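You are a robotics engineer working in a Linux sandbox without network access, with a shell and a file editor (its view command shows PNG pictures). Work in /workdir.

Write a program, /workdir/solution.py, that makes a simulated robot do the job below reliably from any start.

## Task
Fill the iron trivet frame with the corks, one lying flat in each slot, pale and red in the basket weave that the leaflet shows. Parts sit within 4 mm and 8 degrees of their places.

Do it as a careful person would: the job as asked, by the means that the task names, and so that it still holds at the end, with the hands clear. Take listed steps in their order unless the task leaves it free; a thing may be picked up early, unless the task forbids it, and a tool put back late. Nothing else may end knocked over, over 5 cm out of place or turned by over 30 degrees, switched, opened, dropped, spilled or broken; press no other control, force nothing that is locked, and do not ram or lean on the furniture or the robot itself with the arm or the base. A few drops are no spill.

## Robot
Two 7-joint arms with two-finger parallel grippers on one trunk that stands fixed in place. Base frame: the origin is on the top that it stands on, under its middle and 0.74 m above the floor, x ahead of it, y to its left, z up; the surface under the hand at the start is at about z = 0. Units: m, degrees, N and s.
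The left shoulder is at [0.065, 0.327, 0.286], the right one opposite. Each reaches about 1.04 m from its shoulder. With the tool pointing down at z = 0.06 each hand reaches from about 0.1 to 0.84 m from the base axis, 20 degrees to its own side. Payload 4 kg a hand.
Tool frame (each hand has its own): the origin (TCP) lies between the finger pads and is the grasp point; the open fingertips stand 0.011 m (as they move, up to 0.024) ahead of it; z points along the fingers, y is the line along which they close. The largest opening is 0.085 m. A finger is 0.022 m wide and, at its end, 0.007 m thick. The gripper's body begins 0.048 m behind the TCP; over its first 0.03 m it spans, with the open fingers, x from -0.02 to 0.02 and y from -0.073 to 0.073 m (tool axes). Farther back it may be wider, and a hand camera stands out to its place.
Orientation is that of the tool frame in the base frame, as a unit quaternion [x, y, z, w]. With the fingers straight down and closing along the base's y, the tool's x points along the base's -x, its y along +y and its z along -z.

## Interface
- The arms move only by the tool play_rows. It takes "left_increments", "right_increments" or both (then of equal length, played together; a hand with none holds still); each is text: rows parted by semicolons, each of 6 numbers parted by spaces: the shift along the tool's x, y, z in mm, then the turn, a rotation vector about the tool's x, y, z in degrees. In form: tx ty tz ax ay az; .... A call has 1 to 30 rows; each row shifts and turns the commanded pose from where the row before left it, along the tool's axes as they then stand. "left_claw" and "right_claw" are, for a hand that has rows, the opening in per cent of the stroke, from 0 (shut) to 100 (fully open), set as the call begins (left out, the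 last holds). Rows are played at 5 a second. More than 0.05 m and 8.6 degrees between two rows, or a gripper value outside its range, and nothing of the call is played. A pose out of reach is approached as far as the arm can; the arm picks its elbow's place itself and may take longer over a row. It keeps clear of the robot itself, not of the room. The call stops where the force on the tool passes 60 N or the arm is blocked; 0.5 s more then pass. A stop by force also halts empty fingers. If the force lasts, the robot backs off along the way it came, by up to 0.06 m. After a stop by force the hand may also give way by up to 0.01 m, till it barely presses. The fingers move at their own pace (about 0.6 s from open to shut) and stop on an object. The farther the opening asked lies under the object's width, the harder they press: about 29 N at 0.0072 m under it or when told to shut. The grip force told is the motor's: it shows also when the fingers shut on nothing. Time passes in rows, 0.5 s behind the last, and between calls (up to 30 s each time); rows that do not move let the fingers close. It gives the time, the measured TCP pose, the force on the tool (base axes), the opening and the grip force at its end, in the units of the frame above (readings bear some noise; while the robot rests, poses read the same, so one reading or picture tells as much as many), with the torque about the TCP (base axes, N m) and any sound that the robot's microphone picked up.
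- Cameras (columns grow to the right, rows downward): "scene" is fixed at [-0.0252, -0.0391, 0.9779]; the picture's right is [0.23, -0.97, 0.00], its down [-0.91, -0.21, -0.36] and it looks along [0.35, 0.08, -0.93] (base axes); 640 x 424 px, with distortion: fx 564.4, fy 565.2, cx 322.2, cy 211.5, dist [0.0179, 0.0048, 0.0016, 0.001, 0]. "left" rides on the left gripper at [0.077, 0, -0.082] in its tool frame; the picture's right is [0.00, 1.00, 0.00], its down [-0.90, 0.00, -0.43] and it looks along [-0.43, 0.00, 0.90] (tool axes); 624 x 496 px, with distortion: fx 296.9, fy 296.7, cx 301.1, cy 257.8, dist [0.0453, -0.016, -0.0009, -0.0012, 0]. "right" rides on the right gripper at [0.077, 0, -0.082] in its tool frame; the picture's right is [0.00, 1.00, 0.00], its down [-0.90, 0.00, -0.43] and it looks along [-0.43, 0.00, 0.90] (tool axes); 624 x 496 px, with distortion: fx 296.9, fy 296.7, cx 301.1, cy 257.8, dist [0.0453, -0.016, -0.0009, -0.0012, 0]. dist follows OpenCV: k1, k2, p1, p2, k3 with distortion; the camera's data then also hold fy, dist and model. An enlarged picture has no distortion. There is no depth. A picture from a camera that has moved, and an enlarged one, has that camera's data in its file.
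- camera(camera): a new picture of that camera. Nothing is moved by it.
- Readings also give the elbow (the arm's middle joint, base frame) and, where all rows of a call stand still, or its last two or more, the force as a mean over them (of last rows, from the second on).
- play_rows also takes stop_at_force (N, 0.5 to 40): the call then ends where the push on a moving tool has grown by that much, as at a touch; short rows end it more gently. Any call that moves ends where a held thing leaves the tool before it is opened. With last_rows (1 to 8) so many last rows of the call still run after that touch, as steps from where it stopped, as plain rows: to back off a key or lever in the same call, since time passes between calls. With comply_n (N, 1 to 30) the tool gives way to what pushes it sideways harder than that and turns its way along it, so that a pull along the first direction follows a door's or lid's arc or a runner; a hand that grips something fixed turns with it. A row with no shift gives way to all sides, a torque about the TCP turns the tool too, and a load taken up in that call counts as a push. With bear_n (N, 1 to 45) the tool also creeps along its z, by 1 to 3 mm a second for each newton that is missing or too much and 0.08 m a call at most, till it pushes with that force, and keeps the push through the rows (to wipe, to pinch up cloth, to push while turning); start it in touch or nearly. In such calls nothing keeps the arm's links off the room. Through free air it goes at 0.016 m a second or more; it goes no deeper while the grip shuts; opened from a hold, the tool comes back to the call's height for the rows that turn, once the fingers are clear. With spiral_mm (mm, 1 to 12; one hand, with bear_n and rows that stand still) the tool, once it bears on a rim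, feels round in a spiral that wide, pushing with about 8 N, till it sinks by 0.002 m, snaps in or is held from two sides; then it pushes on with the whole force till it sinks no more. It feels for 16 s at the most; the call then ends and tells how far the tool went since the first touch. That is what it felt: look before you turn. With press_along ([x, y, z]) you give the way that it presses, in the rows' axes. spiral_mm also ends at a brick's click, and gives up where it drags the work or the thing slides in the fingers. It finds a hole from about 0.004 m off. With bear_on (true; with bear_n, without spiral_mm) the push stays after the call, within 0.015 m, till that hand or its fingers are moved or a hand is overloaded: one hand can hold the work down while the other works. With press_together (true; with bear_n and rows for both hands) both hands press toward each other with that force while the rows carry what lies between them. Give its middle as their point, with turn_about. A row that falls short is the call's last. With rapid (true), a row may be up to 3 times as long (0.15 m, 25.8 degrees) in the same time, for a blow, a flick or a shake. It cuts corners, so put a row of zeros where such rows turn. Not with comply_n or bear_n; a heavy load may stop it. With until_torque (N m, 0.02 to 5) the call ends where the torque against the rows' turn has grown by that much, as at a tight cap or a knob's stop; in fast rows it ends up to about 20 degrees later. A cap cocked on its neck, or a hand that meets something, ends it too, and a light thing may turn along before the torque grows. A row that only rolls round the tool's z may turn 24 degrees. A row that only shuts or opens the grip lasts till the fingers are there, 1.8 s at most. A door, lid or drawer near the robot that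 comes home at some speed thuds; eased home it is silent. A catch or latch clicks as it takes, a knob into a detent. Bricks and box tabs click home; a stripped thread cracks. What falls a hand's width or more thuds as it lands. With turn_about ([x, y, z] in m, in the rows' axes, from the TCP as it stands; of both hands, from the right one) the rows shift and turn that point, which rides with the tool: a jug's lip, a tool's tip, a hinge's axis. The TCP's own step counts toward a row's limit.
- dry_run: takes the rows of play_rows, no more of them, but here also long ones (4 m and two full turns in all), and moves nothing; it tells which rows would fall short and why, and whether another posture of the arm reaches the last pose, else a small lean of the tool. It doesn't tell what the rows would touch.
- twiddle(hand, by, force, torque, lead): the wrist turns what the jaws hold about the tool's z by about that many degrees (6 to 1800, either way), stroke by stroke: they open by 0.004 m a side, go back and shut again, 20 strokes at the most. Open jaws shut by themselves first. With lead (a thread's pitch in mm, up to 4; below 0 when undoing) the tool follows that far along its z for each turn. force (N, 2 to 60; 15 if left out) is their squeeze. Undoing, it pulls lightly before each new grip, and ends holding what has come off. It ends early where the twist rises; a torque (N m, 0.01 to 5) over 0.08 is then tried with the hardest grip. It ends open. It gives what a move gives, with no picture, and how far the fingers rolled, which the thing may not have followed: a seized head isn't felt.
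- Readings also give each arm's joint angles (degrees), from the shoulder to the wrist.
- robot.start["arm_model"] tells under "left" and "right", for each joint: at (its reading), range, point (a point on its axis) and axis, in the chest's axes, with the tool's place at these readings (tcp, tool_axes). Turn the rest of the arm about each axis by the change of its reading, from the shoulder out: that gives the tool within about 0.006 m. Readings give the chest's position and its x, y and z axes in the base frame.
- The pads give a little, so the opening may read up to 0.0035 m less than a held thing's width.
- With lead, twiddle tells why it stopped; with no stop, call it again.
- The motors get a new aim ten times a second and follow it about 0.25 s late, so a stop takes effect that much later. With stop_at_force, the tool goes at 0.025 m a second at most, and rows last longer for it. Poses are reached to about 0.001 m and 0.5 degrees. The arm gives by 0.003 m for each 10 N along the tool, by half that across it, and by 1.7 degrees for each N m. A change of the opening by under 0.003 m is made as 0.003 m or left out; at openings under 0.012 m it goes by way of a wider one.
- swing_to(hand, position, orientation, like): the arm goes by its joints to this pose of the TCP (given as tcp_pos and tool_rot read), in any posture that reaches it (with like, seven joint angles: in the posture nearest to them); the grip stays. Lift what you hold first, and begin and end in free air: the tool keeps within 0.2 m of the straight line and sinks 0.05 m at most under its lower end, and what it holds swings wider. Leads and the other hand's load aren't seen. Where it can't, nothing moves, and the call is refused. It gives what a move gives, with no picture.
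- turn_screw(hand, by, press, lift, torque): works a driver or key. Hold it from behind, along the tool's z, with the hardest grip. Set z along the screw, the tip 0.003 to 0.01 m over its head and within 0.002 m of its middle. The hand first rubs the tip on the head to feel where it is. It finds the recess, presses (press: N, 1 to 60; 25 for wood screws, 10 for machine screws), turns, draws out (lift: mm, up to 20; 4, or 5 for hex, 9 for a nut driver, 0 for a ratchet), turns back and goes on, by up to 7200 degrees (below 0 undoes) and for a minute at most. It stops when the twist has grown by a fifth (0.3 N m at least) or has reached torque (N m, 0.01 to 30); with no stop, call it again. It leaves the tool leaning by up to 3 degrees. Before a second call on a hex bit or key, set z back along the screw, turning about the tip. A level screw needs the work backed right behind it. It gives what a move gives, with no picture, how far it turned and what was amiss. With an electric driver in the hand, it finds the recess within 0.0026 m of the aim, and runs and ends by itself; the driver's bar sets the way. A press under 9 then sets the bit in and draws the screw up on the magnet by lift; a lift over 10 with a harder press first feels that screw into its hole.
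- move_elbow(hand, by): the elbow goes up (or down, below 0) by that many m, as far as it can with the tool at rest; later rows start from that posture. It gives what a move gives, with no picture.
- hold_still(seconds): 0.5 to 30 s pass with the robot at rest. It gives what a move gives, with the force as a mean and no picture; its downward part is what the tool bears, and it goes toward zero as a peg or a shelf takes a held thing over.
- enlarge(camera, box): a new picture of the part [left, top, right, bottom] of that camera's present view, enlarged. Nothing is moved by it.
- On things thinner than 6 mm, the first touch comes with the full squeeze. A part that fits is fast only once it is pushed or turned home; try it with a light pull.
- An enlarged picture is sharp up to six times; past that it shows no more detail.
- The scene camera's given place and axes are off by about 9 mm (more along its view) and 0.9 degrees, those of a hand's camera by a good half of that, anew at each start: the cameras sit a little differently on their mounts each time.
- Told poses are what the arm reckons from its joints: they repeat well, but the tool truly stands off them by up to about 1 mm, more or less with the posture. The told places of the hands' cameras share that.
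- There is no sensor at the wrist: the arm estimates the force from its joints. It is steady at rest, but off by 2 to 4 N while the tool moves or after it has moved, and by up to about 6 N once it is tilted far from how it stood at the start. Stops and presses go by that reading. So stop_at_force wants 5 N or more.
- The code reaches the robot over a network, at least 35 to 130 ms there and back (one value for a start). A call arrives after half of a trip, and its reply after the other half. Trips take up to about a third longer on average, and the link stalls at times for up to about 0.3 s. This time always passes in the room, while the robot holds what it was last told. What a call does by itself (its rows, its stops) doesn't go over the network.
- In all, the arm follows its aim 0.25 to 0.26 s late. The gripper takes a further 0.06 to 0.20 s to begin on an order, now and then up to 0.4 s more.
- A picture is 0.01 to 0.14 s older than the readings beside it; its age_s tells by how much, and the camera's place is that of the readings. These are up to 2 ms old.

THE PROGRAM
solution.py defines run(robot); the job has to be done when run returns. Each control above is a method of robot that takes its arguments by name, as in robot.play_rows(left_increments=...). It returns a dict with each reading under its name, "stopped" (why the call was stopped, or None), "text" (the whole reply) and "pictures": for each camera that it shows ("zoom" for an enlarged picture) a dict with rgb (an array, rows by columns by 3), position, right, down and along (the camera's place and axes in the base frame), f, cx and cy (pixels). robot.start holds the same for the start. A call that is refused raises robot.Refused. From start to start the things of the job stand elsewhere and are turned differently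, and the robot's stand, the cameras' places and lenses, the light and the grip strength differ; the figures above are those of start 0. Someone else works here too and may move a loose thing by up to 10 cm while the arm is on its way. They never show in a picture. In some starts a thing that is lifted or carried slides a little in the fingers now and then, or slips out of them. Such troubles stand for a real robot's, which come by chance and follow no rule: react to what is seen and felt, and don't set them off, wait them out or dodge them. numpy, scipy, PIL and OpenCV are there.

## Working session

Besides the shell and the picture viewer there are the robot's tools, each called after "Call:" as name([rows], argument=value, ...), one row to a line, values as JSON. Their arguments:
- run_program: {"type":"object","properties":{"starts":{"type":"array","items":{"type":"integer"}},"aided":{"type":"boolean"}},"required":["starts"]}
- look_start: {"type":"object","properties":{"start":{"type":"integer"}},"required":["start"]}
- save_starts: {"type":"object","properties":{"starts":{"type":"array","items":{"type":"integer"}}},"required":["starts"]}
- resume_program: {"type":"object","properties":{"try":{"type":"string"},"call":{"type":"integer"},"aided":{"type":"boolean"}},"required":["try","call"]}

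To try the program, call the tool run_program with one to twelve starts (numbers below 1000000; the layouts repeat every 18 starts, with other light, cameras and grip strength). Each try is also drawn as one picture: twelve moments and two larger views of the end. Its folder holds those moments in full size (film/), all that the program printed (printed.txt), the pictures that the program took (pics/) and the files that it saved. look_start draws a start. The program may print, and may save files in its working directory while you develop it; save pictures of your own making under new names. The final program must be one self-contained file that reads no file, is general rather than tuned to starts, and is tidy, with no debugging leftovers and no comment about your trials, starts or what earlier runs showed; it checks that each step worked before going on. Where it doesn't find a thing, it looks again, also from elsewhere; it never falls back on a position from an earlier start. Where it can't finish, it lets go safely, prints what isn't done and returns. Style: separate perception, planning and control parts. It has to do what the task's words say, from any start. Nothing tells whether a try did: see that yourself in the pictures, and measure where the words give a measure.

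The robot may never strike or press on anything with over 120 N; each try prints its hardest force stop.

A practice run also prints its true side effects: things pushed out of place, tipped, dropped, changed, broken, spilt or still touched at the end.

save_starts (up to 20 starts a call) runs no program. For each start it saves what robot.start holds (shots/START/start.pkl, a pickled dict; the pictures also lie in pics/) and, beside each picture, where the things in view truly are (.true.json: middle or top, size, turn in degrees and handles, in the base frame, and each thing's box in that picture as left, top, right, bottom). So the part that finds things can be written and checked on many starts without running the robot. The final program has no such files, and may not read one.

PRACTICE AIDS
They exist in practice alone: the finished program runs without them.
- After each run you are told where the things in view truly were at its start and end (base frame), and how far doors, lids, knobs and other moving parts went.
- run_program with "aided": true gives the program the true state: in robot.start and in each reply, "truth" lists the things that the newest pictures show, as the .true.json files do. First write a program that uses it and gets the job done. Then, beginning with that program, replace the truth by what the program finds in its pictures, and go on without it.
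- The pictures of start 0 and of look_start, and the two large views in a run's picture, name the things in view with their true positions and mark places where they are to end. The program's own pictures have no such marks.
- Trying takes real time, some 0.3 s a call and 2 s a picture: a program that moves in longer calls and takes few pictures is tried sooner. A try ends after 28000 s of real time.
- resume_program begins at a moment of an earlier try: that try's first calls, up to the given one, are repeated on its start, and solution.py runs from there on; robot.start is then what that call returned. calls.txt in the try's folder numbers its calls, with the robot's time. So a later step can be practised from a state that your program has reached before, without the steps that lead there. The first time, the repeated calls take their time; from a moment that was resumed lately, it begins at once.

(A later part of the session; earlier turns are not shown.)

View /workdir/my/t.png

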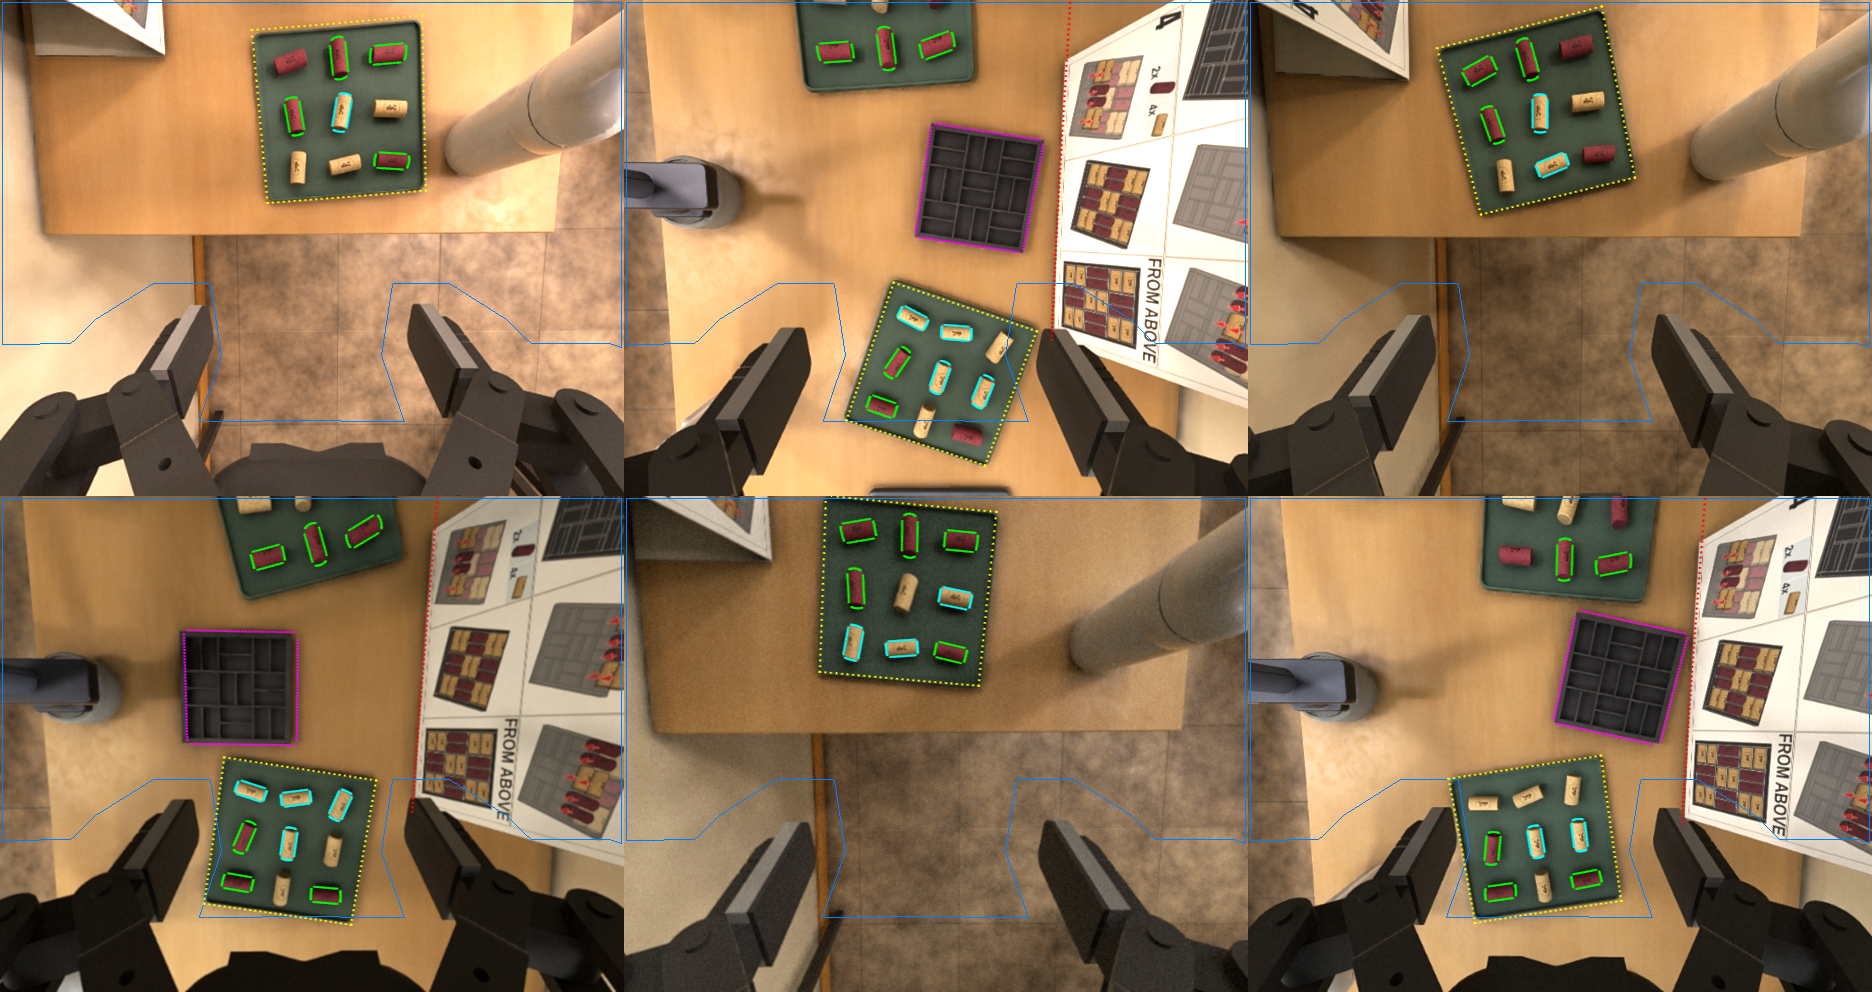

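```bash
cd /workdir; ls; ls src dev my runs; cat src/p0_model.py
```

```text
dev
my
pics
runs
shots
solution.py
src
start0
dev:
base.py
built.py
cal8.pkl
exp1.py
exp2.py
exp3.py
lib.py
t1.py
t2.py
t3.py
t4.py
t5.py
vis0.py

my:
rights.png
scenes0.png
scenes1.png
scenes2.png
t.png
t2.png

runs:
002_start14
003_start0
004_start8
005_start8
006_start1
006_start12
006_start13
006_start14
006_start3

src:
p0_model.py
p1_perception.py
"""Fill the iron trivet frame with corks in the basket weave that the leaflet shows.

Each cork is gripped by its flat ends, so that the jaws centre it lengthwise, where
the slots are tight. The hand cameras are first calibrated on the frame. Above the
slot, cork and frame are measured in one picture, and every step is checked.

Parts: the model of the things, perception, planning, control.
Lengths are in metres and angles in degrees, in the base frame unless noted.
"""
from dataclasses import dataclass, field, replace

import cv2
import numpy as np
from scipy.ndimage import gaussian_filter1d
from scipy.optimize import least_squares
from scipy.spatial.transform import Rotation

# ======================================================================================
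# Model: the things and the hand
# ======================================================================================

CORK_RADIUS = 0.011
CORK_HALF = 0.023
CORK_BEVEL = 0.0012

FRAME_HALF = 0.084
FRAME_TOP = 0.019
CELL_PITCH = 0.052
SEAT_HEIGHT = 0.020  # of the axis of a cork that lies in a slot

TRAY_HALF = 0.122
TRAY_FLOOR = 0.005
TRAY_RIM = 0.014

BOARD_WIDTH = 0.42  # the leaflet stands on a board that leans back
BOARD_TOP = 0.28
BOARD_LEAN = 26.0

# The leaflet's weave: three rows of three cells, two corks in each. Pale corks lie
# along the rows and red ones across them. The leaflet fills it row by row.
WEAVE = (("pale", "red", "pale"), ("red", "pale", "red"), ("pale", "red", "pale"))
SLOTS = [(row, cell, side) for row in range(3) for cell in range(3) for side in (-1, 1)]

STROKE = 0.085
PAD_THICKNESS = 0.0075
CAMERA_PLACE = np.array([0.077, 0.0, -0.082])  # in the tool frame
CAMERA_TILT = 25.5
UP = np.array([0.0, 0.0, 1.0])


def turn(axis, degrees):
    """Rotation matrix about the axis "x", "y" or "z"; degrees may be an array."""
    angle = np.radians(degrees)
    k = "xyz".index(axis)
    i, j = (k + 1) % 3, (k + 2) % 3
    matrix = np.zeros(np.shape(angle) + (3, 3))
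    matrix[..., k, k] = 1.0
    matrix[..., i, i] = matrix[..., j, j] = np.cos(angle)
    matrix[..., j, i] = np.sin(angle)
    matrix[..., i, j] = -np.sin(angle)
    return matrix


def wrap(degrees, period=360.0):
    return (degrees + period / 2) % period - period / 2


def unit(vectors):
    return vectors / np.maximum(np.linalg.norm(vectors, axis=-1, keepdims=True), 1e-12)


def box_points(xs, ys, zs):
    return np.array([(x, y, z) for x in xs for y in ys for z in zs], float)


def fingertip_reach(opening):
    """How far the fingertips stand ahead of the TCP: they swing on parallel links."""
    link, spread = 0.0567, 0.0371 - (STROKE - opening) / 2
    return np.sqrt(link**2 - spread**2) - 0.0319


def slot_colour(slot):
    return WEAVE[slot[0]][slot[1]]


@dataclass
class Pose:
    position: np.ndarray
    axes: np.ndarray

    def to_base(self, points):
        return points @ self.axes.T + self.position

    def to_local(self, points):
        return (points - self.position) @ self.axes

    def shifted(self, by):
        return Pose(self.position + by, self.axes)

    def gap_to(self, other):
        """The distance and the angle between two poses."""
        angle = Rotation.from_matrix(self.axes.T @ other.axes).magnitude()
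        return np.linalg.norm(self.position - other.position), np.degrees(angle)


@dataclass(eq=False)
class Cork:
    colour: str
    centre: np.ndarray
    yaw: float  # heading of its axis
    tilt: float = 0.0  # rise of its axis
    support: float = 0.0  # share of its outline that the pictures bear out
    failed: set = field(default_factory=set)  # grips that did not work where it lies

    @property
    def pose(self):
        return Pose(self.centre, turn("z", self.yaw) @ turn("y", -self.tilt))

    @property
    def axis(self):
        return self.pose.axes[:, 0]

    def gap_to(self, other):
        """The distance between the middles and the angle between the axes."""
        angle = np.degrees(np.arccos(min(1.0, abs(self.axis @ other.axis))))
        return np.linalg.norm(self.centre - other.centre), angle

    def is_near(self, other, distance, angle):
        apart, turned = self.gap_to(other)
        return self.colour == other.colour and apart < distance and turned < angle

    def overlaps(self, other):
        along = np.linspace(-0.013, 0.013, 7)[:, None]
        mine, theirs = self.centre + along * self.axis, other.centre + along * other.axis
        return np.linalg.norm(mine[:, None] - theirs, axis=-1).min() < 0.016


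@dataclass
class Square:
    """Something square that lies on the table: a tray or the frame."""

    x: float
    y: float
    yaw: float

    @property
    def pose(self):
        return Pose(np.array([self.x, self.y, 0.0]), turn("z", self.yaw))

    def reach_of(self, points):
        """Half the side of the smallest square about the middle that holds each point."""
        return np.abs(self.pose.to_local(points)[..., :2]).max(axis=-1)


class Frame(Square):
    """The trivet frame; its yaw is the heading of the rows."""

    def seat(self, slot):
        """The cork that belongs in a slot, lying in its place."""
        row, cell, side = slot
        pale = slot_colour(slot) == "pale"
        place = np.array([(cell - 1) * CELL_PITCH, (row - 1) * CELL_PITCH, SEAT_HEIGHT])
        place[1 if pale else 0] += side * CELL_PITCH / 4
        return Cork(slot_colour(slot), self.pose.to_base(place), self.yaw + (0 if pale else 90))

    def turned_toward(self, yaw):
        """The same frame, which looks alike from both ends, with its yaw nearest to yaw."""
        return Frame(self.x, self.y, yaw + wrap(self.yaw - yaw, 180))


@dataclass
class Board:
    """A leaning board. Its pose lies in the middle of its foot, with x pointing into it."""

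    foot: Pose
    half_width: float

    def distance(self, points):
        depth, along, height = np.moveaxis(self.foot.to_local(points), -1, 0)
        lean = np.radians(BOARD_LEAN)
        ahead = height * np.sin(lean) - depth * np.cos(lean)
        outside = np.stack([ahead, np.abs(along) - self.half_width, height - BOARD_TOP])
        return np.linalg.norm(np.maximum(outside, 0.0), axis=0)

    def hides(self, points):
        """Whether points on the table lie behind the foot, where the print may be seen."""
        depth, along, _ = np.moveaxis(self.foot.to_local(points), -1, 0)
        return (depth > 0) & (np.abs(along) < self.half_width + depth)
```

```bash
cd /workdir; cat src/p1_perception.py
```

```text
# ======================================================================================
# Perception
# ======================================================================================

WORK_AREA = ((0.02, 0.68), (-0.62, 1.12))
CAMERA_AXES = turn("y", -CAMERA_TILT) @ turn("z", 90)  # in the tool frame


def tone_of(rgb):
    """Red against green, green against blue, and brightness, all as logarithms."""
    log = np.log(np.maximum(rgb, 0.0) + 4.0)
    return np.stack([log[..., 0] - log[..., 1], log[..., 1] - log[..., 2], log[..., 1]], -1)


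class View:
    """A picture of a hand camera, with its geometry and its colour classes."""

    def __init__(self, picture, opening, mount=None, table_tone=None):
        self.rgb = np.asarray(picture["rgb"], np.float32)
        self.focus = np.array([picture["f"], picture.get("fy", picture["f"])])
        self.middle = np.array([picture["cx"], picture["cy"]])
        self.distortion = np.asarray(picture.get("dist", np.zeros(5)), float)
        u, _, vt = np.linalg.svd(np.c_[picture["right"], picture["down"], picture["along"]])
        self.told = Pose(np.asarray(picture["position"], float), u @ vt)
        tool_axes = self.told.axes @ CAMERA_AXES.T
        self.tool = Pose(self.told.position - tool_axes @ CAMERA_PLACE, tool_axes)
        self.set_mount(np.zeros(6) if mount is None else mount)
        self.smooth = cv2.GaussianBlur(self.rgb, (0, 0), 0.9)
        self.free = self._free_of_fingers(opening, 0.007 if mount is None else 0.0015)
        self.table_tone = self._table_tone() if table_tone is None else table_tone

    def set_mount(self, mount):
        """Correct the told camera pose by a shift and a rotation vector in its own axes."""
        twist = Rotation.from_rotvec(mount[3:], degrees=True).as_matrix()
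        self.camera = Pose(self.told.to_base(mount[:3]), self.told.axes @ twist)

    def project(self, points):
        local = self.camera.to_local(points)
        depth = np.maximum(local[..., 2], 1e-3)
        x, y = np.clip(local[..., 0] / depth, -3, 3), np.clip(local[..., 1] / depth, -3, 3)
        r2 = np.minimum(x * x + y * y, 2.5)
        k1, k2, p1, p2, k3 = self.distortion
        gain = 1 + r2 * (k1 + r2 * (k2 + r2 * k3))
        u = x * gain + 2 * p1 * x * y + p2 * (r2 + 2 * x * x)
        v = y * gain + 2 * p2 * x * y + p1 * (r2 + 2 * y * y)
        return np.stack([u, v], -1) * self.focus + self.middle

    @staticmethod
    def sample(image, pixels, border=cv2.BORDER_REPLICATE):
        pixels = pixels.astype(np.float32)
        if pixels.ndim == 2:
            return View.sample(image, pixels[None], border)[0]
        return cv2.remap(image, pixels, None, cv2.INTER_LINEAR, borderMode=border)

    def shows(self, points):
        """Whether points are in the picture and not behind the fingers."""
        return self.sample(self.free, self.project(points), cv2.BORDER_CONSTANT) > 0.99

    def classes(self, rgb):
        """Colour classes, judged against the table so that the light's cast drops out."""
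        redness, yellowness, light = np.moveaxis(tone_of(rgb) - self.table_tone, -1, 0)
        neutral = (redness > -0.35) & (redness < -0.08)
        return {
            "red": (redness > 0.15) & (yellowness < -0.22),
            "pale": (redness > -0.2) & (redness < 0.15) & (yellowness > -0.22) & (light > -0.9),
            "tray": (redness < -0.35) & (yellowness > -0.5) & (yellowness < -0.1),
            "iron": neutral & (yellowness < -0.26) & (light < -0.45),
            "paper": neutral & (yellowness < -0.2) & (light > -0.1),
        }

    def classes_at(self, points):
        return self.classes(self.sample(self.smooth, self.project(points)))

    def _free_of_fingers(self, opening, margin):
        free = np.ones(self.rgb.shape[:2], np.float32)
        free[:2] = free[-2:] = free[:, :2] = free[:, -2:] = 0
        inner, tip = opening / 2 - margin, fingertip_reach(opening) + margin
        pad, link = 0.011 + margin, 0.019 + margin
        outer = inner + PAD_THICKNESS + 2 * margin
        ends = box_points((-pad, pad), (inner, outer), (tip, tip - 0.04))
        backs = box_points((-pad, pad), (outer + 0.008,), (tip - 0.022, tip - 0.04))
        joints = box_points((-link, link), (inner, outer + 0.018), (tip - 0.042,))
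        roots = box_points((-link, link), (0.008, 0.073 + margin), (-0.07,))
        knuckles = box_points((-link, link), (outer + 0.035,), (tip - 0.055,))
        body = box_points((-0.03, 0.03), (0.0, 0.04), (-0.055 + margin, -0.08))
        for part in (np.r_[ends, backs], np.r_[joints, roots, knuckles], body):
            for mirror in ((1, 1, 1), (1, -1, 1)):
                corners = self.project(self.tool.to_base(part * mirror))
                cv2.fillConvexPoly(free, cv2.convexHull(corners.round().astype(np.int32)), 0)
        return free

    def _table_tone(self):
        tone = tone_of(self.smooth[self.free > 0])
        wood = (tone[:, 0] > 0.1) & (tone[:, 0] < 0.55) & (tone[:, 1] > 0.3)
        return np.median(tone[wood] if wood.any() else tone, axis=0)


class TopView:
    """A view redrawn on a level grid: rows run along x and columns along y."""

    def __init__(self, view, height, cell, area=WORK_AREA):
        self.cell = cell
        xs, ys = (np.arange(low, high, cell) for low, high in area)
        self.points = np.stack(np.broadcast_arrays(xs[:, None], ys[None], height), -1)
        pixels_per_cell = view.focus[0] * cell / (view.camera.position[2] - height)
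        image = cv2.GaussianBlur(view.rgb, (0, 0), max(0.6, 0.45 * pixels_per_cell))
        self.rgb = view.sample(image, view.project(self.points))
        self.seen = view.shows(self.points)
        self.classes = {name: mask & self.seen for name, mask in view.classes(self.rgb).items()}


def area_around(centre, half):
    return (centre[0] - half, centre[0] + half), (centre[1] - half, centre[1] + half)


# ---- fitting outlines to edges -------------------------------------------------------


@dataclass
class Outline:
    """Points on a thing's outline in its own frame, with their directions and sides."""

    points: np.ndarray
    tangents: np.ndarray
    outward: np.ndarray
    sides: np.ndarray


@dataclass
class Edges:
    """The edges that one view shows along an outline."""

    view: View
    outline: Outline
    pixels: np.ndarray
    normals: np.ndarray
    visible: np.ndarray
    found: np.ndarray

    def misses(self, pose):
        drawn = self.view.project(pose.to_base(self.outline.points))
        return ((drawn - self.pixels) * self.normals).sum(axis=1)

    def fitting(self, pose, tolerance):
        scale = self.view.focus[0] / np.linalg.norm(self.view.camera.position - pose.position)
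        return self.found & (np.abs(self.misses(pose)) < max(0.9, tolerance * scale))


def trace_edges(view, outline, pose, reach, inside, masked=True):
    """Look across an outline, up to reach away, for steps out of the colour class inside."""
    points = pose.to_base(outline.points)
    drawn = view.project(points)
    tangents = unit(view.project(points + 1e-3 * outline.tangents @ pose.axes.T) - drawn)
    normals = np.c_[tangents[:, 1], -tangents[:, 0]]
    outward = view.project(points + 1e-3 * outline.outward @ pose.axes.T) - drawn
    normals *= np.where((outward * normals).sum(axis=1) < 0, -1, 1)[:, None]

    span = max(1.5, reach * view.focus[0] / np.linalg.norm(view.camera.position - pose.position))
    rim = 6
    steps = np.arange(-round(2 * span) - rim, round(2 * span) + rim + 1) * 0.5
    lines = drawn[:, None] + steps[None, :, None] * normals[:, None]
    profile = sum(view.sample(view.rgb, lines + k * tangents[:, None]) for k in (-1, 0, 1)) / 3
    slope = gaussian_filter1d(profile, 1.5, axis=1, order=1)
    level = gaussian_filter1d(profile, 1.5, axis=1)
    before, after = level[:, : -2 * rim], level[:, 2 * rim :]
    contrast = np.linalg.norm(after - before, axis=2) / ((after + before).mean(axis=2) / 2 + 12)
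    steepness = np.linalg.norm(slope, axis=2)
    left, here, right = (steepness[:, rim + k : len(steps) - rim + k] for k in (-1, 0, 1))
    usable = (here >= left) & (here >= right) & (contrast > 0.14) & view.classes(before)[inside]
    if inside == "iron":
        usable &= after.sum(axis=2) > 1.35 * before.sum(axis=2)
    nearness = np.exp(-0.5 * (steps[rim:-rim] / span) ** 2)
    merit = usable * np.sqrt(here * contrast) * nearness

    best = (np.arange(len(drawn)), merit.argmax(axis=1))
    bend = np.minimum(left[best] - 2 * here[best] + right[best], -1e-6)
    offset = steps[rim:-rim][best[1]] + 0.25 * np.clip((left[best] - right[best]) / bend, -1, 1)
    visible = view.shows(points) if masked else np.ones(len(points), bool)
    pixels = drawn + offset[:, None] * normals
    return Edges(view, outline, pixels, normals, visible, visible & (merit[best] > 0))


def settle(misses, values, prior, spread, scale):
    """Robust least squares on misses in pixels, with a loose pull toward the prior."""
    for _ in range(4):
        now = misses(values)
        slopes = np.array([misses(values + 0.01 * d) - now for d in np.diag(spread)]).T * 100
        weighted = slopes.T / (1 + (now / scale) ** 2)
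        pull = (values - prior) / spread
        step = np.linalg.solve(weighted @ slopes + np.eye(len(values)), weighted @ now + pull)
        values = values - step * spread
    return values


def fit_outline(views, outline_of, pose_of, start, spread, reaches, inside, masked=True):
    """Fit a pose's values to edges; gives them with the edges found at the end."""
    values, edges = start, []
    for reach in reaches:
        pose = pose_of(values)
        edges = [trace_edges(v, outline_of(v, pose), pose, reach, inside, masked) for v in views]

        def misses(trial):
            trial_pose = pose_of(trial)
            return np.concatenate([e.misses(trial_pose)[e.found] for e in edges])

        values = settle(misses, values, start, np.asarray(spread), max(0.5, 400 * reach))
    return values, edges


# ---- the frame -----------------------------------------------------------------------


def frame_outline(view, pose):
    """The rim's upper edge, or the lower one on sides that face the camera."""
    camera, count = pose.to_local(view.camera.position), 36
    parts = []
    for side in range(4):
        normal, tangent, _ = turn("z", 90 * side).T
        height = FRAME_TOP if camera @ normal < FRAME_HALF else 0.0
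        along = np.linspace(-0.93, 0.93, count)[:, None] * tangent
        points = FRAME_HALF * (normal + along) + height * UP
        parts.append((points, [tangent] * count, [normal] * count, [side] * count))
    return Outline(*map(np.concatenate, zip(*parts)))


def fit_frame(view, guess, reaches=(0.004, 0.002, 0.001), tolerance=0.0008):
    """The frame close to a guess, with its edges; None if the picture does not bear it out."""
    start = np.array([guess.x, guess.y, guess.yaw])
    values, (edges,) = fit_outline(
        [view], frame_outline, lambda v: Frame(*v).pose, start, (0.003, 0.003, 1.0), reaches, "iron"
    )
    frame = Frame(*values)
    fitting = edges.fitting(frame.pose, tolerance)
    counts = np.bincount(edges.outline.sides[fitting], minlength=4)
    both_ways = min(counts[0] + counts[2], counts[1] + counts[3]) >= 5
    if both_ways and counts.sum() >= max(22, 0.45 * edges.visible.sum()):
        return frame, edges
    return None


def with_weave_direction(view, frame):
    """Turn the frame by a quarter if the lines between paired slots run the other way."""
    along, across = np.linspace(-0.017, 0.017, 15), np.linspace(-0.006, 0.006, 25)
    strip = box_points(along, across, [FRAME_TOP]).reshape(len(along), len(across), 3)
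    vote = 0.0
    for row, cell, _ in SLOTS[::2]:
        middle = np.array([cell - 1, row - 1, 0]) * CELL_PITCH
        strips = [frame.pose.to_base(middle + strip @ turn("z", a).T) for a in (0, 90)]
        if all(view.shows(points).all() for points in strips):
            lines = [np.median(view.sample(view.rgb, view.project(s)), axis=0) for s in strips]
            lengthwise, crosswise = (np.log(line + 4).std(axis=0).sum() for line in lines)
            sign = 1 if WEAVE[row][cell] == "pale" else -1
            vote += sign * (lengthwise - crosswise) / (lengthwise + crosswise + 1e-6)
    if abs(vote) < 0.8:
        return None
    return Frame(frame.x, frame.y, frame.yaw + (0 if vote > 0 else 90))


def find_frame(view, area=WORK_AREA):
    """Search a view for the dark square rim with bare table around it."""
    top = TopView(view, FRAME_TOP, 0.003, area)
    iron, wood, seen = (
        m.astype(np.float32) for m in (top.classes["iron"], top.classes["pale"], top.seen)
    )
    offsets = np.arange(-50, 51) * top.cell
    grid = box_points(offsets, offsets, [0.0]).reshape(len(offsets), len(offsets), 3)

    def share(mask, band):
        kernel = (band / band.sum()).astype(np.float32)
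        sums = [cv2.filter2D(m, -1, kernel, borderType=cv2.BORDER_CONSTANT) for m in (mask, seen)]
        return sums[0] / np.maximum(sums[1], 0.55)

    guesses = []
    for yaw in np.arange(0, 90, 5.0):
        reach = Square(0, 0, yaw).reach_of(grid)
        rim, around = (reach > 0.074) & (reach < 0.084), (reach > 0.087) & (reach < 0.101)
        score = share(iron, rim) + share(0.5 * (wood - iron), around)
        best = np.unravel_index(score.argmax(), score.shape)
        guesses.append((score[best], Frame(*top.points[best][:2], yaw)))
    for score, guess in sorted(guesses, key=lambda g: -g[0])[:3]:
        rough = score > 0.75 and fit_frame(view, guess, (0.012, 0.008, 0.005, 0.004), 0.004)
        if rough:
            return with_weave_direction(view, rough[0])
    return None


def calibrate(views, frame):
    """Find how the camera truly sits on the hand from several views of the frame.

    Gives the mount's correction and the frame, or None if the views do not agree.
    """
    prior = np.r_[np.zeros(6), frame.x, frame.y, frame.yaw]
    spread = np.array([0.005] * 3 + [0.6] * 3 + [0.02, 0.02, 5.0])
    alone = [fit_frame(view, frame, (0.014, 0.009, 0.006, 0.005), 0.005) for view in views]
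    if not all(alone):
        return None
    values, edges = prior, [found for _, found in alone]

    def misses(trial):
        parts = []
        for found in edges:
            found.view.set_mount(trial[:6])
            upper = found.outline.points[:, 2] > 0
            parts.append(found.misses(Frame(*trial[6:]).pose)[found.found & upper])
        return np.concatenate(parts + [(trial - prior) / spread])

    for reach in (0.003, 0.0015, 0.0015):
        values = least_squares(misses, values, loss="soft_l1", f_scale=0.4, x_scale=spread).x
        misses(values)
        pose = Frame(*values[6:]).pose
        edges = [trace_edges(v, frame_outline(v, pose), pose, reach, "iron") for v in views]
    agreed = all(e.fitting(pose, 0.0008).sum() > 0.6 * e.visible.sum() for e in edges)
    if not agreed or np.abs((values - prior) / spread)[:6].max() > 4:
        return None
    return values[:6], Frame(*values[6:])


# ---- corks ---------------------------------------------------------------------------


def cork_outline(view, pose):
    """The silhouette of a cork: two straight flanks (sides 0, 1) and two arcs (2, 3)."""
    camera = pose.to_local(view.camera.position)
    axis = np.array([1.0, 0.0, 0.0])
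    toward = unit(camera * (0, 1, 1))
    aside = np.cross(axis, toward)
    grazing = np.arccos(min(1.0, CORK_RADIUS / max(np.hypot(camera[1], camera[2]), 1e-6)))
    parts = []
    for side, sign in enumerate((1, -1)):
        normal = np.cos(grazing) * toward + sign * np.sin(grazing) * aside
        points = np.linspace(-0.019, 0.019, 16)[:, None] * axis + CORK_RADIUS * normal
        parts.append((points, [axis] * 16, [normal] * 16, [side] * 16))
    for side, sign in enumerate((1, -1), start=2):
        facing = -toward if sign * camera[0] > CORK_HALF else toward
        angles = np.radians(np.linspace(-52, 52, 10))[:, None]
        spokes = np.cos(angles) * facing + np.sin(angles) * aside
        points = sign * CORK_HALF * axis + (CORK_RADIUS - CORK_BEVEL) * spokes
        parts.append((points, np.cross(axis, spokes), [sign * axis] * 10, [side] * 10))
    return Outline(*map(np.concatenate, zip(*parts)))


def colour_share(view, cork):
    """How much of the cork's side toward the camera has the cork's colour."""
    toward = unit(cork.pose.to_local(view.camera.position) * (0, 1, 1))
    aside = np.cross((1.0, 0.0, 0.0), toward)
    patch = box_points(np.linspace(-0.019, 0.019, 9), (-0.007, -0.0035, 0, 0.0035, 0.007), [0.009])
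    points = cork.pose.to_base(patch @ np.array([(1.0, 0.0, 0.0), aside, toward]))
    return view.classes_at(points)[cork.colour].mean()


def fit_cork(views, guess, spread, reaches=(0.004, 0.002, 0.001), masked=True):
    """Fit a cork near a guess; spread says how free its x, y, z, yaw and tilt are.

    Its support is 0 unless it has its colour and its flanks and ends are all seen.
    """

    def cork_of(values):
        return Cork(guess.colour, values[:3], values[3], values[4])

    start = np.r_[guess.centre, guess.yaw, guess.tilt]
    values, edges = fit_outline(
        views, cork_outline, lambda v: cork_of(v).pose, start, spread, reaches, guess.colour, masked
    )
    cork = cork_of(values)
    sides = edges[0].outline.sides
    fitting = np.array([e.fitting(cork.pose, 0.0006) for e in edges])
    weakest = min(fitting[:, sides == side].mean(axis=1).max() for side in range(4))
    if weakest >= 0.3 and max(colour_share(view, cork) for view in views) > 0.6:
        visible = sum(e.visible.sum() for e in edges)
        cork.support = fitting.sum() / max(visible, len(sides))
    return cork


def cork_guesses(top):
    """Places where a top view shows an oblong of a cork's colour, with edges all round."""
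    log = np.log(top.rgb + 10.0)
    slopes = [cv2.Sobel(log, -1, *order, scale=1 / 8) for order in ((0, 1), (1, 0))]
    pad = round(0.04 / top.cell)
    rows, columns = top.seen.shape
    xx, xy, yy = (
        np.pad((slopes[i] * slopes[j]).sum(axis=2) * top.seen, pad)
        for i, j in ((0, 0), (0, 1), (1, 1))
    )
    masks = {c: np.pad(top.classes[c].astype(np.float32), pad) for c in ("pale", "red")}

    def edge_across(direction):
        x, y, _ = direction
        strength = np.sqrt(np.maximum(xx * x * x + 2 * xy * x * y + yy * y * y, 0.0))
        return cv2.dilate(np.clip((strength - 0.03) / 0.07, 0, 1), np.ones((2, 2), np.uint8))

    def mean_over(image, axes, along, across):
        shifts = (box_points(along, across, [0]) @ axes.T / top.cell).round().astype(int) + pad
        return np.mean([image[i : i + rows : 2, j : j + columns : 2] for i, j, _ in shifts], 0)

    yaws, lengthwise, crosswise = np.arange(0, 180, 10.0), np.linspace(-0.017, 0.017, 6), (-0.005, 0, 0.005)
    scores = {colour: [] for colour in masks}
    for axes in turn("z", yaws):
        ends, flanks = edge_across(axes[:, 0]), edge_across(axes[:, 1])
        shape = 1.0
        for sign in (1, -1):
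            widths, lengths = sign * np.array([0.011, 0.0135]), sign * np.array([0.023, 0.026, 0.029])
            shape = shape * np.max([mean_over(flanks, axes, lengthwise, [w]) for w in widths], 0)
            shape = shape * np.max([mean_over(ends, axes, [n], crosswise) for n in lengths], 0) ** 0.5
        for colour, mask in masks.items():
            fill = mean_over(mask, axes, lengthwise, (-0.0065, 0, 0.0065))
            scores[colour].append(shape * fill**2 * (1 - 0.5 * mean_over(flanks, axes, lengthwise[[0, -1]], (-0.004, 0, 0.004))))
    guesses = []
    for colour, stack in scores.items():
        best, yaw = np.max(stack, axis=0), yaws[np.argmax(stack, axis=0)]
        best = cv2.GaussianBlur(best.astype(np.float32), (0, 0), 0.6)
        peaks = (best > 0.12) & (best == cv2.dilate(best, np.ones((5, 5), np.uint8)))
        for i, j in zip(*np.nonzero(peaks)):
            guesses.append(Cork(colour, top.points[2 * i, 2 * j], yaw[i, j], support=best[i, j]))
    return sorted(guesses, key=lambda cork: -cork.support)[:60]


def without_overlaps(corks):
    kept = []
    for cork in sorted(corks, key=lambda c: -c.support):
        if not any(cork.overlaps(other) for other in kept):
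            kept.append(cork)
    return kept


def find_lying_corks(view, area=WORK_AREA):
    """Corks that lie flat on the table or a tray."""
    top = TopView(view, TRAY_FLOOR + CORK_RADIUS, 0.0015, area)
    ring = np.array([(np.cos(a), np.sin(a), 0) for a in np.arange(16) * np.pi / 8]) * 0.034
    corks = []
    for guess in cork_guesses(top):
        around = view.classes_at(guess.centre + ring - CORK_RADIUS * UP)
        on_tray = around["tray"].mean() > around["pale"].mean()
        if (around["tray"] | around["pale"] | around["iron"] | around["red"]).mean() < 0.6:
            continue
        height = CORK_RADIUS + (TRAY_FLOOR if on_tray else 0.0)
        ray = guess.centre - view.camera.position
        guess.centre = guess.centre + ray * (height - guess.centre[2]) / ray[2]
        cork = fit_cork([view], guess, (0.006, 0.006, 0.0003, 10.0, 0.05), (0.006, 0.003, 0.0015))
        if cork.support > 0.62:
            corks.append(cork)
    return without_overlaps(corks)


def find_raised_corks(views, area, known):
    """Corks at any height and tilt, as on top of the frame, from views from two places."""
    corks = []
    for view in views:
        for guess in cork_guesses(TopView(view, 0.03, 0.0015, area)):
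            ray = guess.centre - view.camera.position
            starts = [
                replace(guess, centre=guess.centre + ray * (height - guess.centre[2]) / ray[2])
                for height in (0.014, 0.022, 0.031, 0.04)
            ]
            if any(s.is_near(c, 0.006, 12) for s in starts for c in known + corks):
                continue
            spread = (0.006, 0.006, 0.006, 10.0, 12.0)
            fits = [fit_cork(views, s, spread, (0.006, 0.004, 0.002, 0.001)) for s in starts]
            best = max(fits, key=lambda cork: cork.support)
            if best.support > 0.55 and best.centre[2] > CORK_RADIUS - 0.003:
                corks.append(best)
    return [c for c in without_overlaps(corks) if not any(c.overlaps(k) for k in known)]


def find_held_cork(view, colour, expected):
    """The cork between the pads; expected is where its middle was, in the tool frame."""
    axis = view.tool.axes[:, 1]
    yaw, tilt = np.degrees(np.arctan2(axis[1], axis[0])), np.degrees(np.arcsin(axis[2]))
    best = None
    for slide in ((0, 0), (0, 4), (-4, 2), (4, 2), (0, 8), (0, -4), (-5, 7), (5, 7), (0, 12)):
        centre = view.tool.to_base(expected + np.array([slide[0], 0, slide[1]]) * 1e-3)
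        guess = Cork(colour, centre, yaw, tilt)
        cork = fit_cork([view], guess, (0.003, 0.003, 0.003, 0.7, 0.5), (0.003, 0.0015, 0.0008), False)
        between_pads = abs(view.tool.to_local(cork.centre)[1]) < 0.003
        if between_pads and (best is None or cork.support > best.support):
            best = cork
        if best is not None and best.support > 0.85:
            break
    return best if best is not None and best.support > 0.55 else None


def is_seated(views, frame, slot):
    """Whether the slot's cork lies in it, well within what the task allows."""
    seat = frame.seat(slot)
    height, tilt = (0.003, 4.0) if len(views) > 1 else (0.0003, 0.1)
    cork = fit_cork(views, seat, (0.002, 0.002, height, 3.0, tilt), (0.0025, 0.0015, 0.0008))
    along, across, above = np.abs(seat.pose.to_local(cork.centre))
    in_place = along < 0.0025 and across < 0.002 and above < 0.0025
    return cork.support > 0.5 and in_place and cork.gap_to(seat)[1] < 3.5


def is_empty(view, frame, slot):
    """Whether the slot's mouth shows nothing but iron."""
    mouth = box_points(np.linspace(-0.018, 0.018, 9), (-0.003, 0, 0.003), [FRAME_TOP - SEAT_HEIGHT])
    classes = view.classes_at(frame.seat(slot).pose.to_base(mouth))
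    return (classes["pale"] | classes["red"]).mean() < 0.2


# ---- trays and boards ----------------------------------------------------------------


def find_trays(view):
    """The green trays that a view shows whole."""
    top = TopView(view, TRAY_FLOOR, 0.002)
    mask = cv2.morphologyEx(top.classes["tray"].astype(np.uint8), cv2.MORPH_OPEN, np.ones((3, 3)))
    trays = []
    for contour in cv2.findContours(mask, cv2.RETR_EXTERNAL, cv2.CHAIN_APPROX_SIMPLE)[0]:
        corners = top.points[contour[:, 0, 1], contour[:, 0, 0], :2].astype(np.float32)
        (x, y), size, yaw = cv2.minAreaRect(corners)
        if np.abs(np.array(size) - 2 * TRAY_HALF).max() < 0.018:
            trays.append(Square(x, y, yaw))
    return trays


def find_boards(view):
    """Boards that face the robot, from the lines where bare table gives way to paper."""
    top = TopView(view, 0.0, 0.002)
    paper, wood = (top.classes[name].astype(np.float32) for name in ("paper", "pale"))
    behind = cv2.blur(paper, (5, 30), anchor=(2, 0)) > 0.3
    before = cv2.blur(wood, (1, 8), anchor=(0, 7)) > 0.4
    deep = cv2.blur(paper + wood, (15, 30), anchor=(7, 0)) > cv2.blur(wood, (15, 30), anchor=(7, 0)) * 1.8
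    starts = (paper > 0) & behind & before & deep & (top.points[..., 0] > 0.3)
    feet = top.points[starts.argmax(axis=0), np.arange(starts.shape[1])][starts.any(axis=0)]
    boards = []
    while len(feet) and len(boards) < 3:
        lines = []
        for axes in turn("z", np.arange(-25, 25.1, 0.5)):
            depth = feet @ axes[:, 0]
            on_line = np.abs(depth[:, None] - depth) < 0.003
            lines.append((on_line[on_line.sum(axis=1).argmax()], axes))
        on_line, axes = max(lines, key=lambda line: line[0].sum())
        if on_line.sum() * top.cell < 0.12:
            break
        local = feet[on_line] @ axes
        low, high = np.percentile(local[:, 1], (1, 99))
        middle = axes @ np.array([np.median(local[:, 0]), (low + high) / 2, 0.0])
        unseen = max(0.0, BOARD_WIDTH - (high - low))
        boards.append(Board(Pose(middle, axes), (high - low) / 2 + unseen + 0.01))
        feet = feet[~on_line]
    return boards
```

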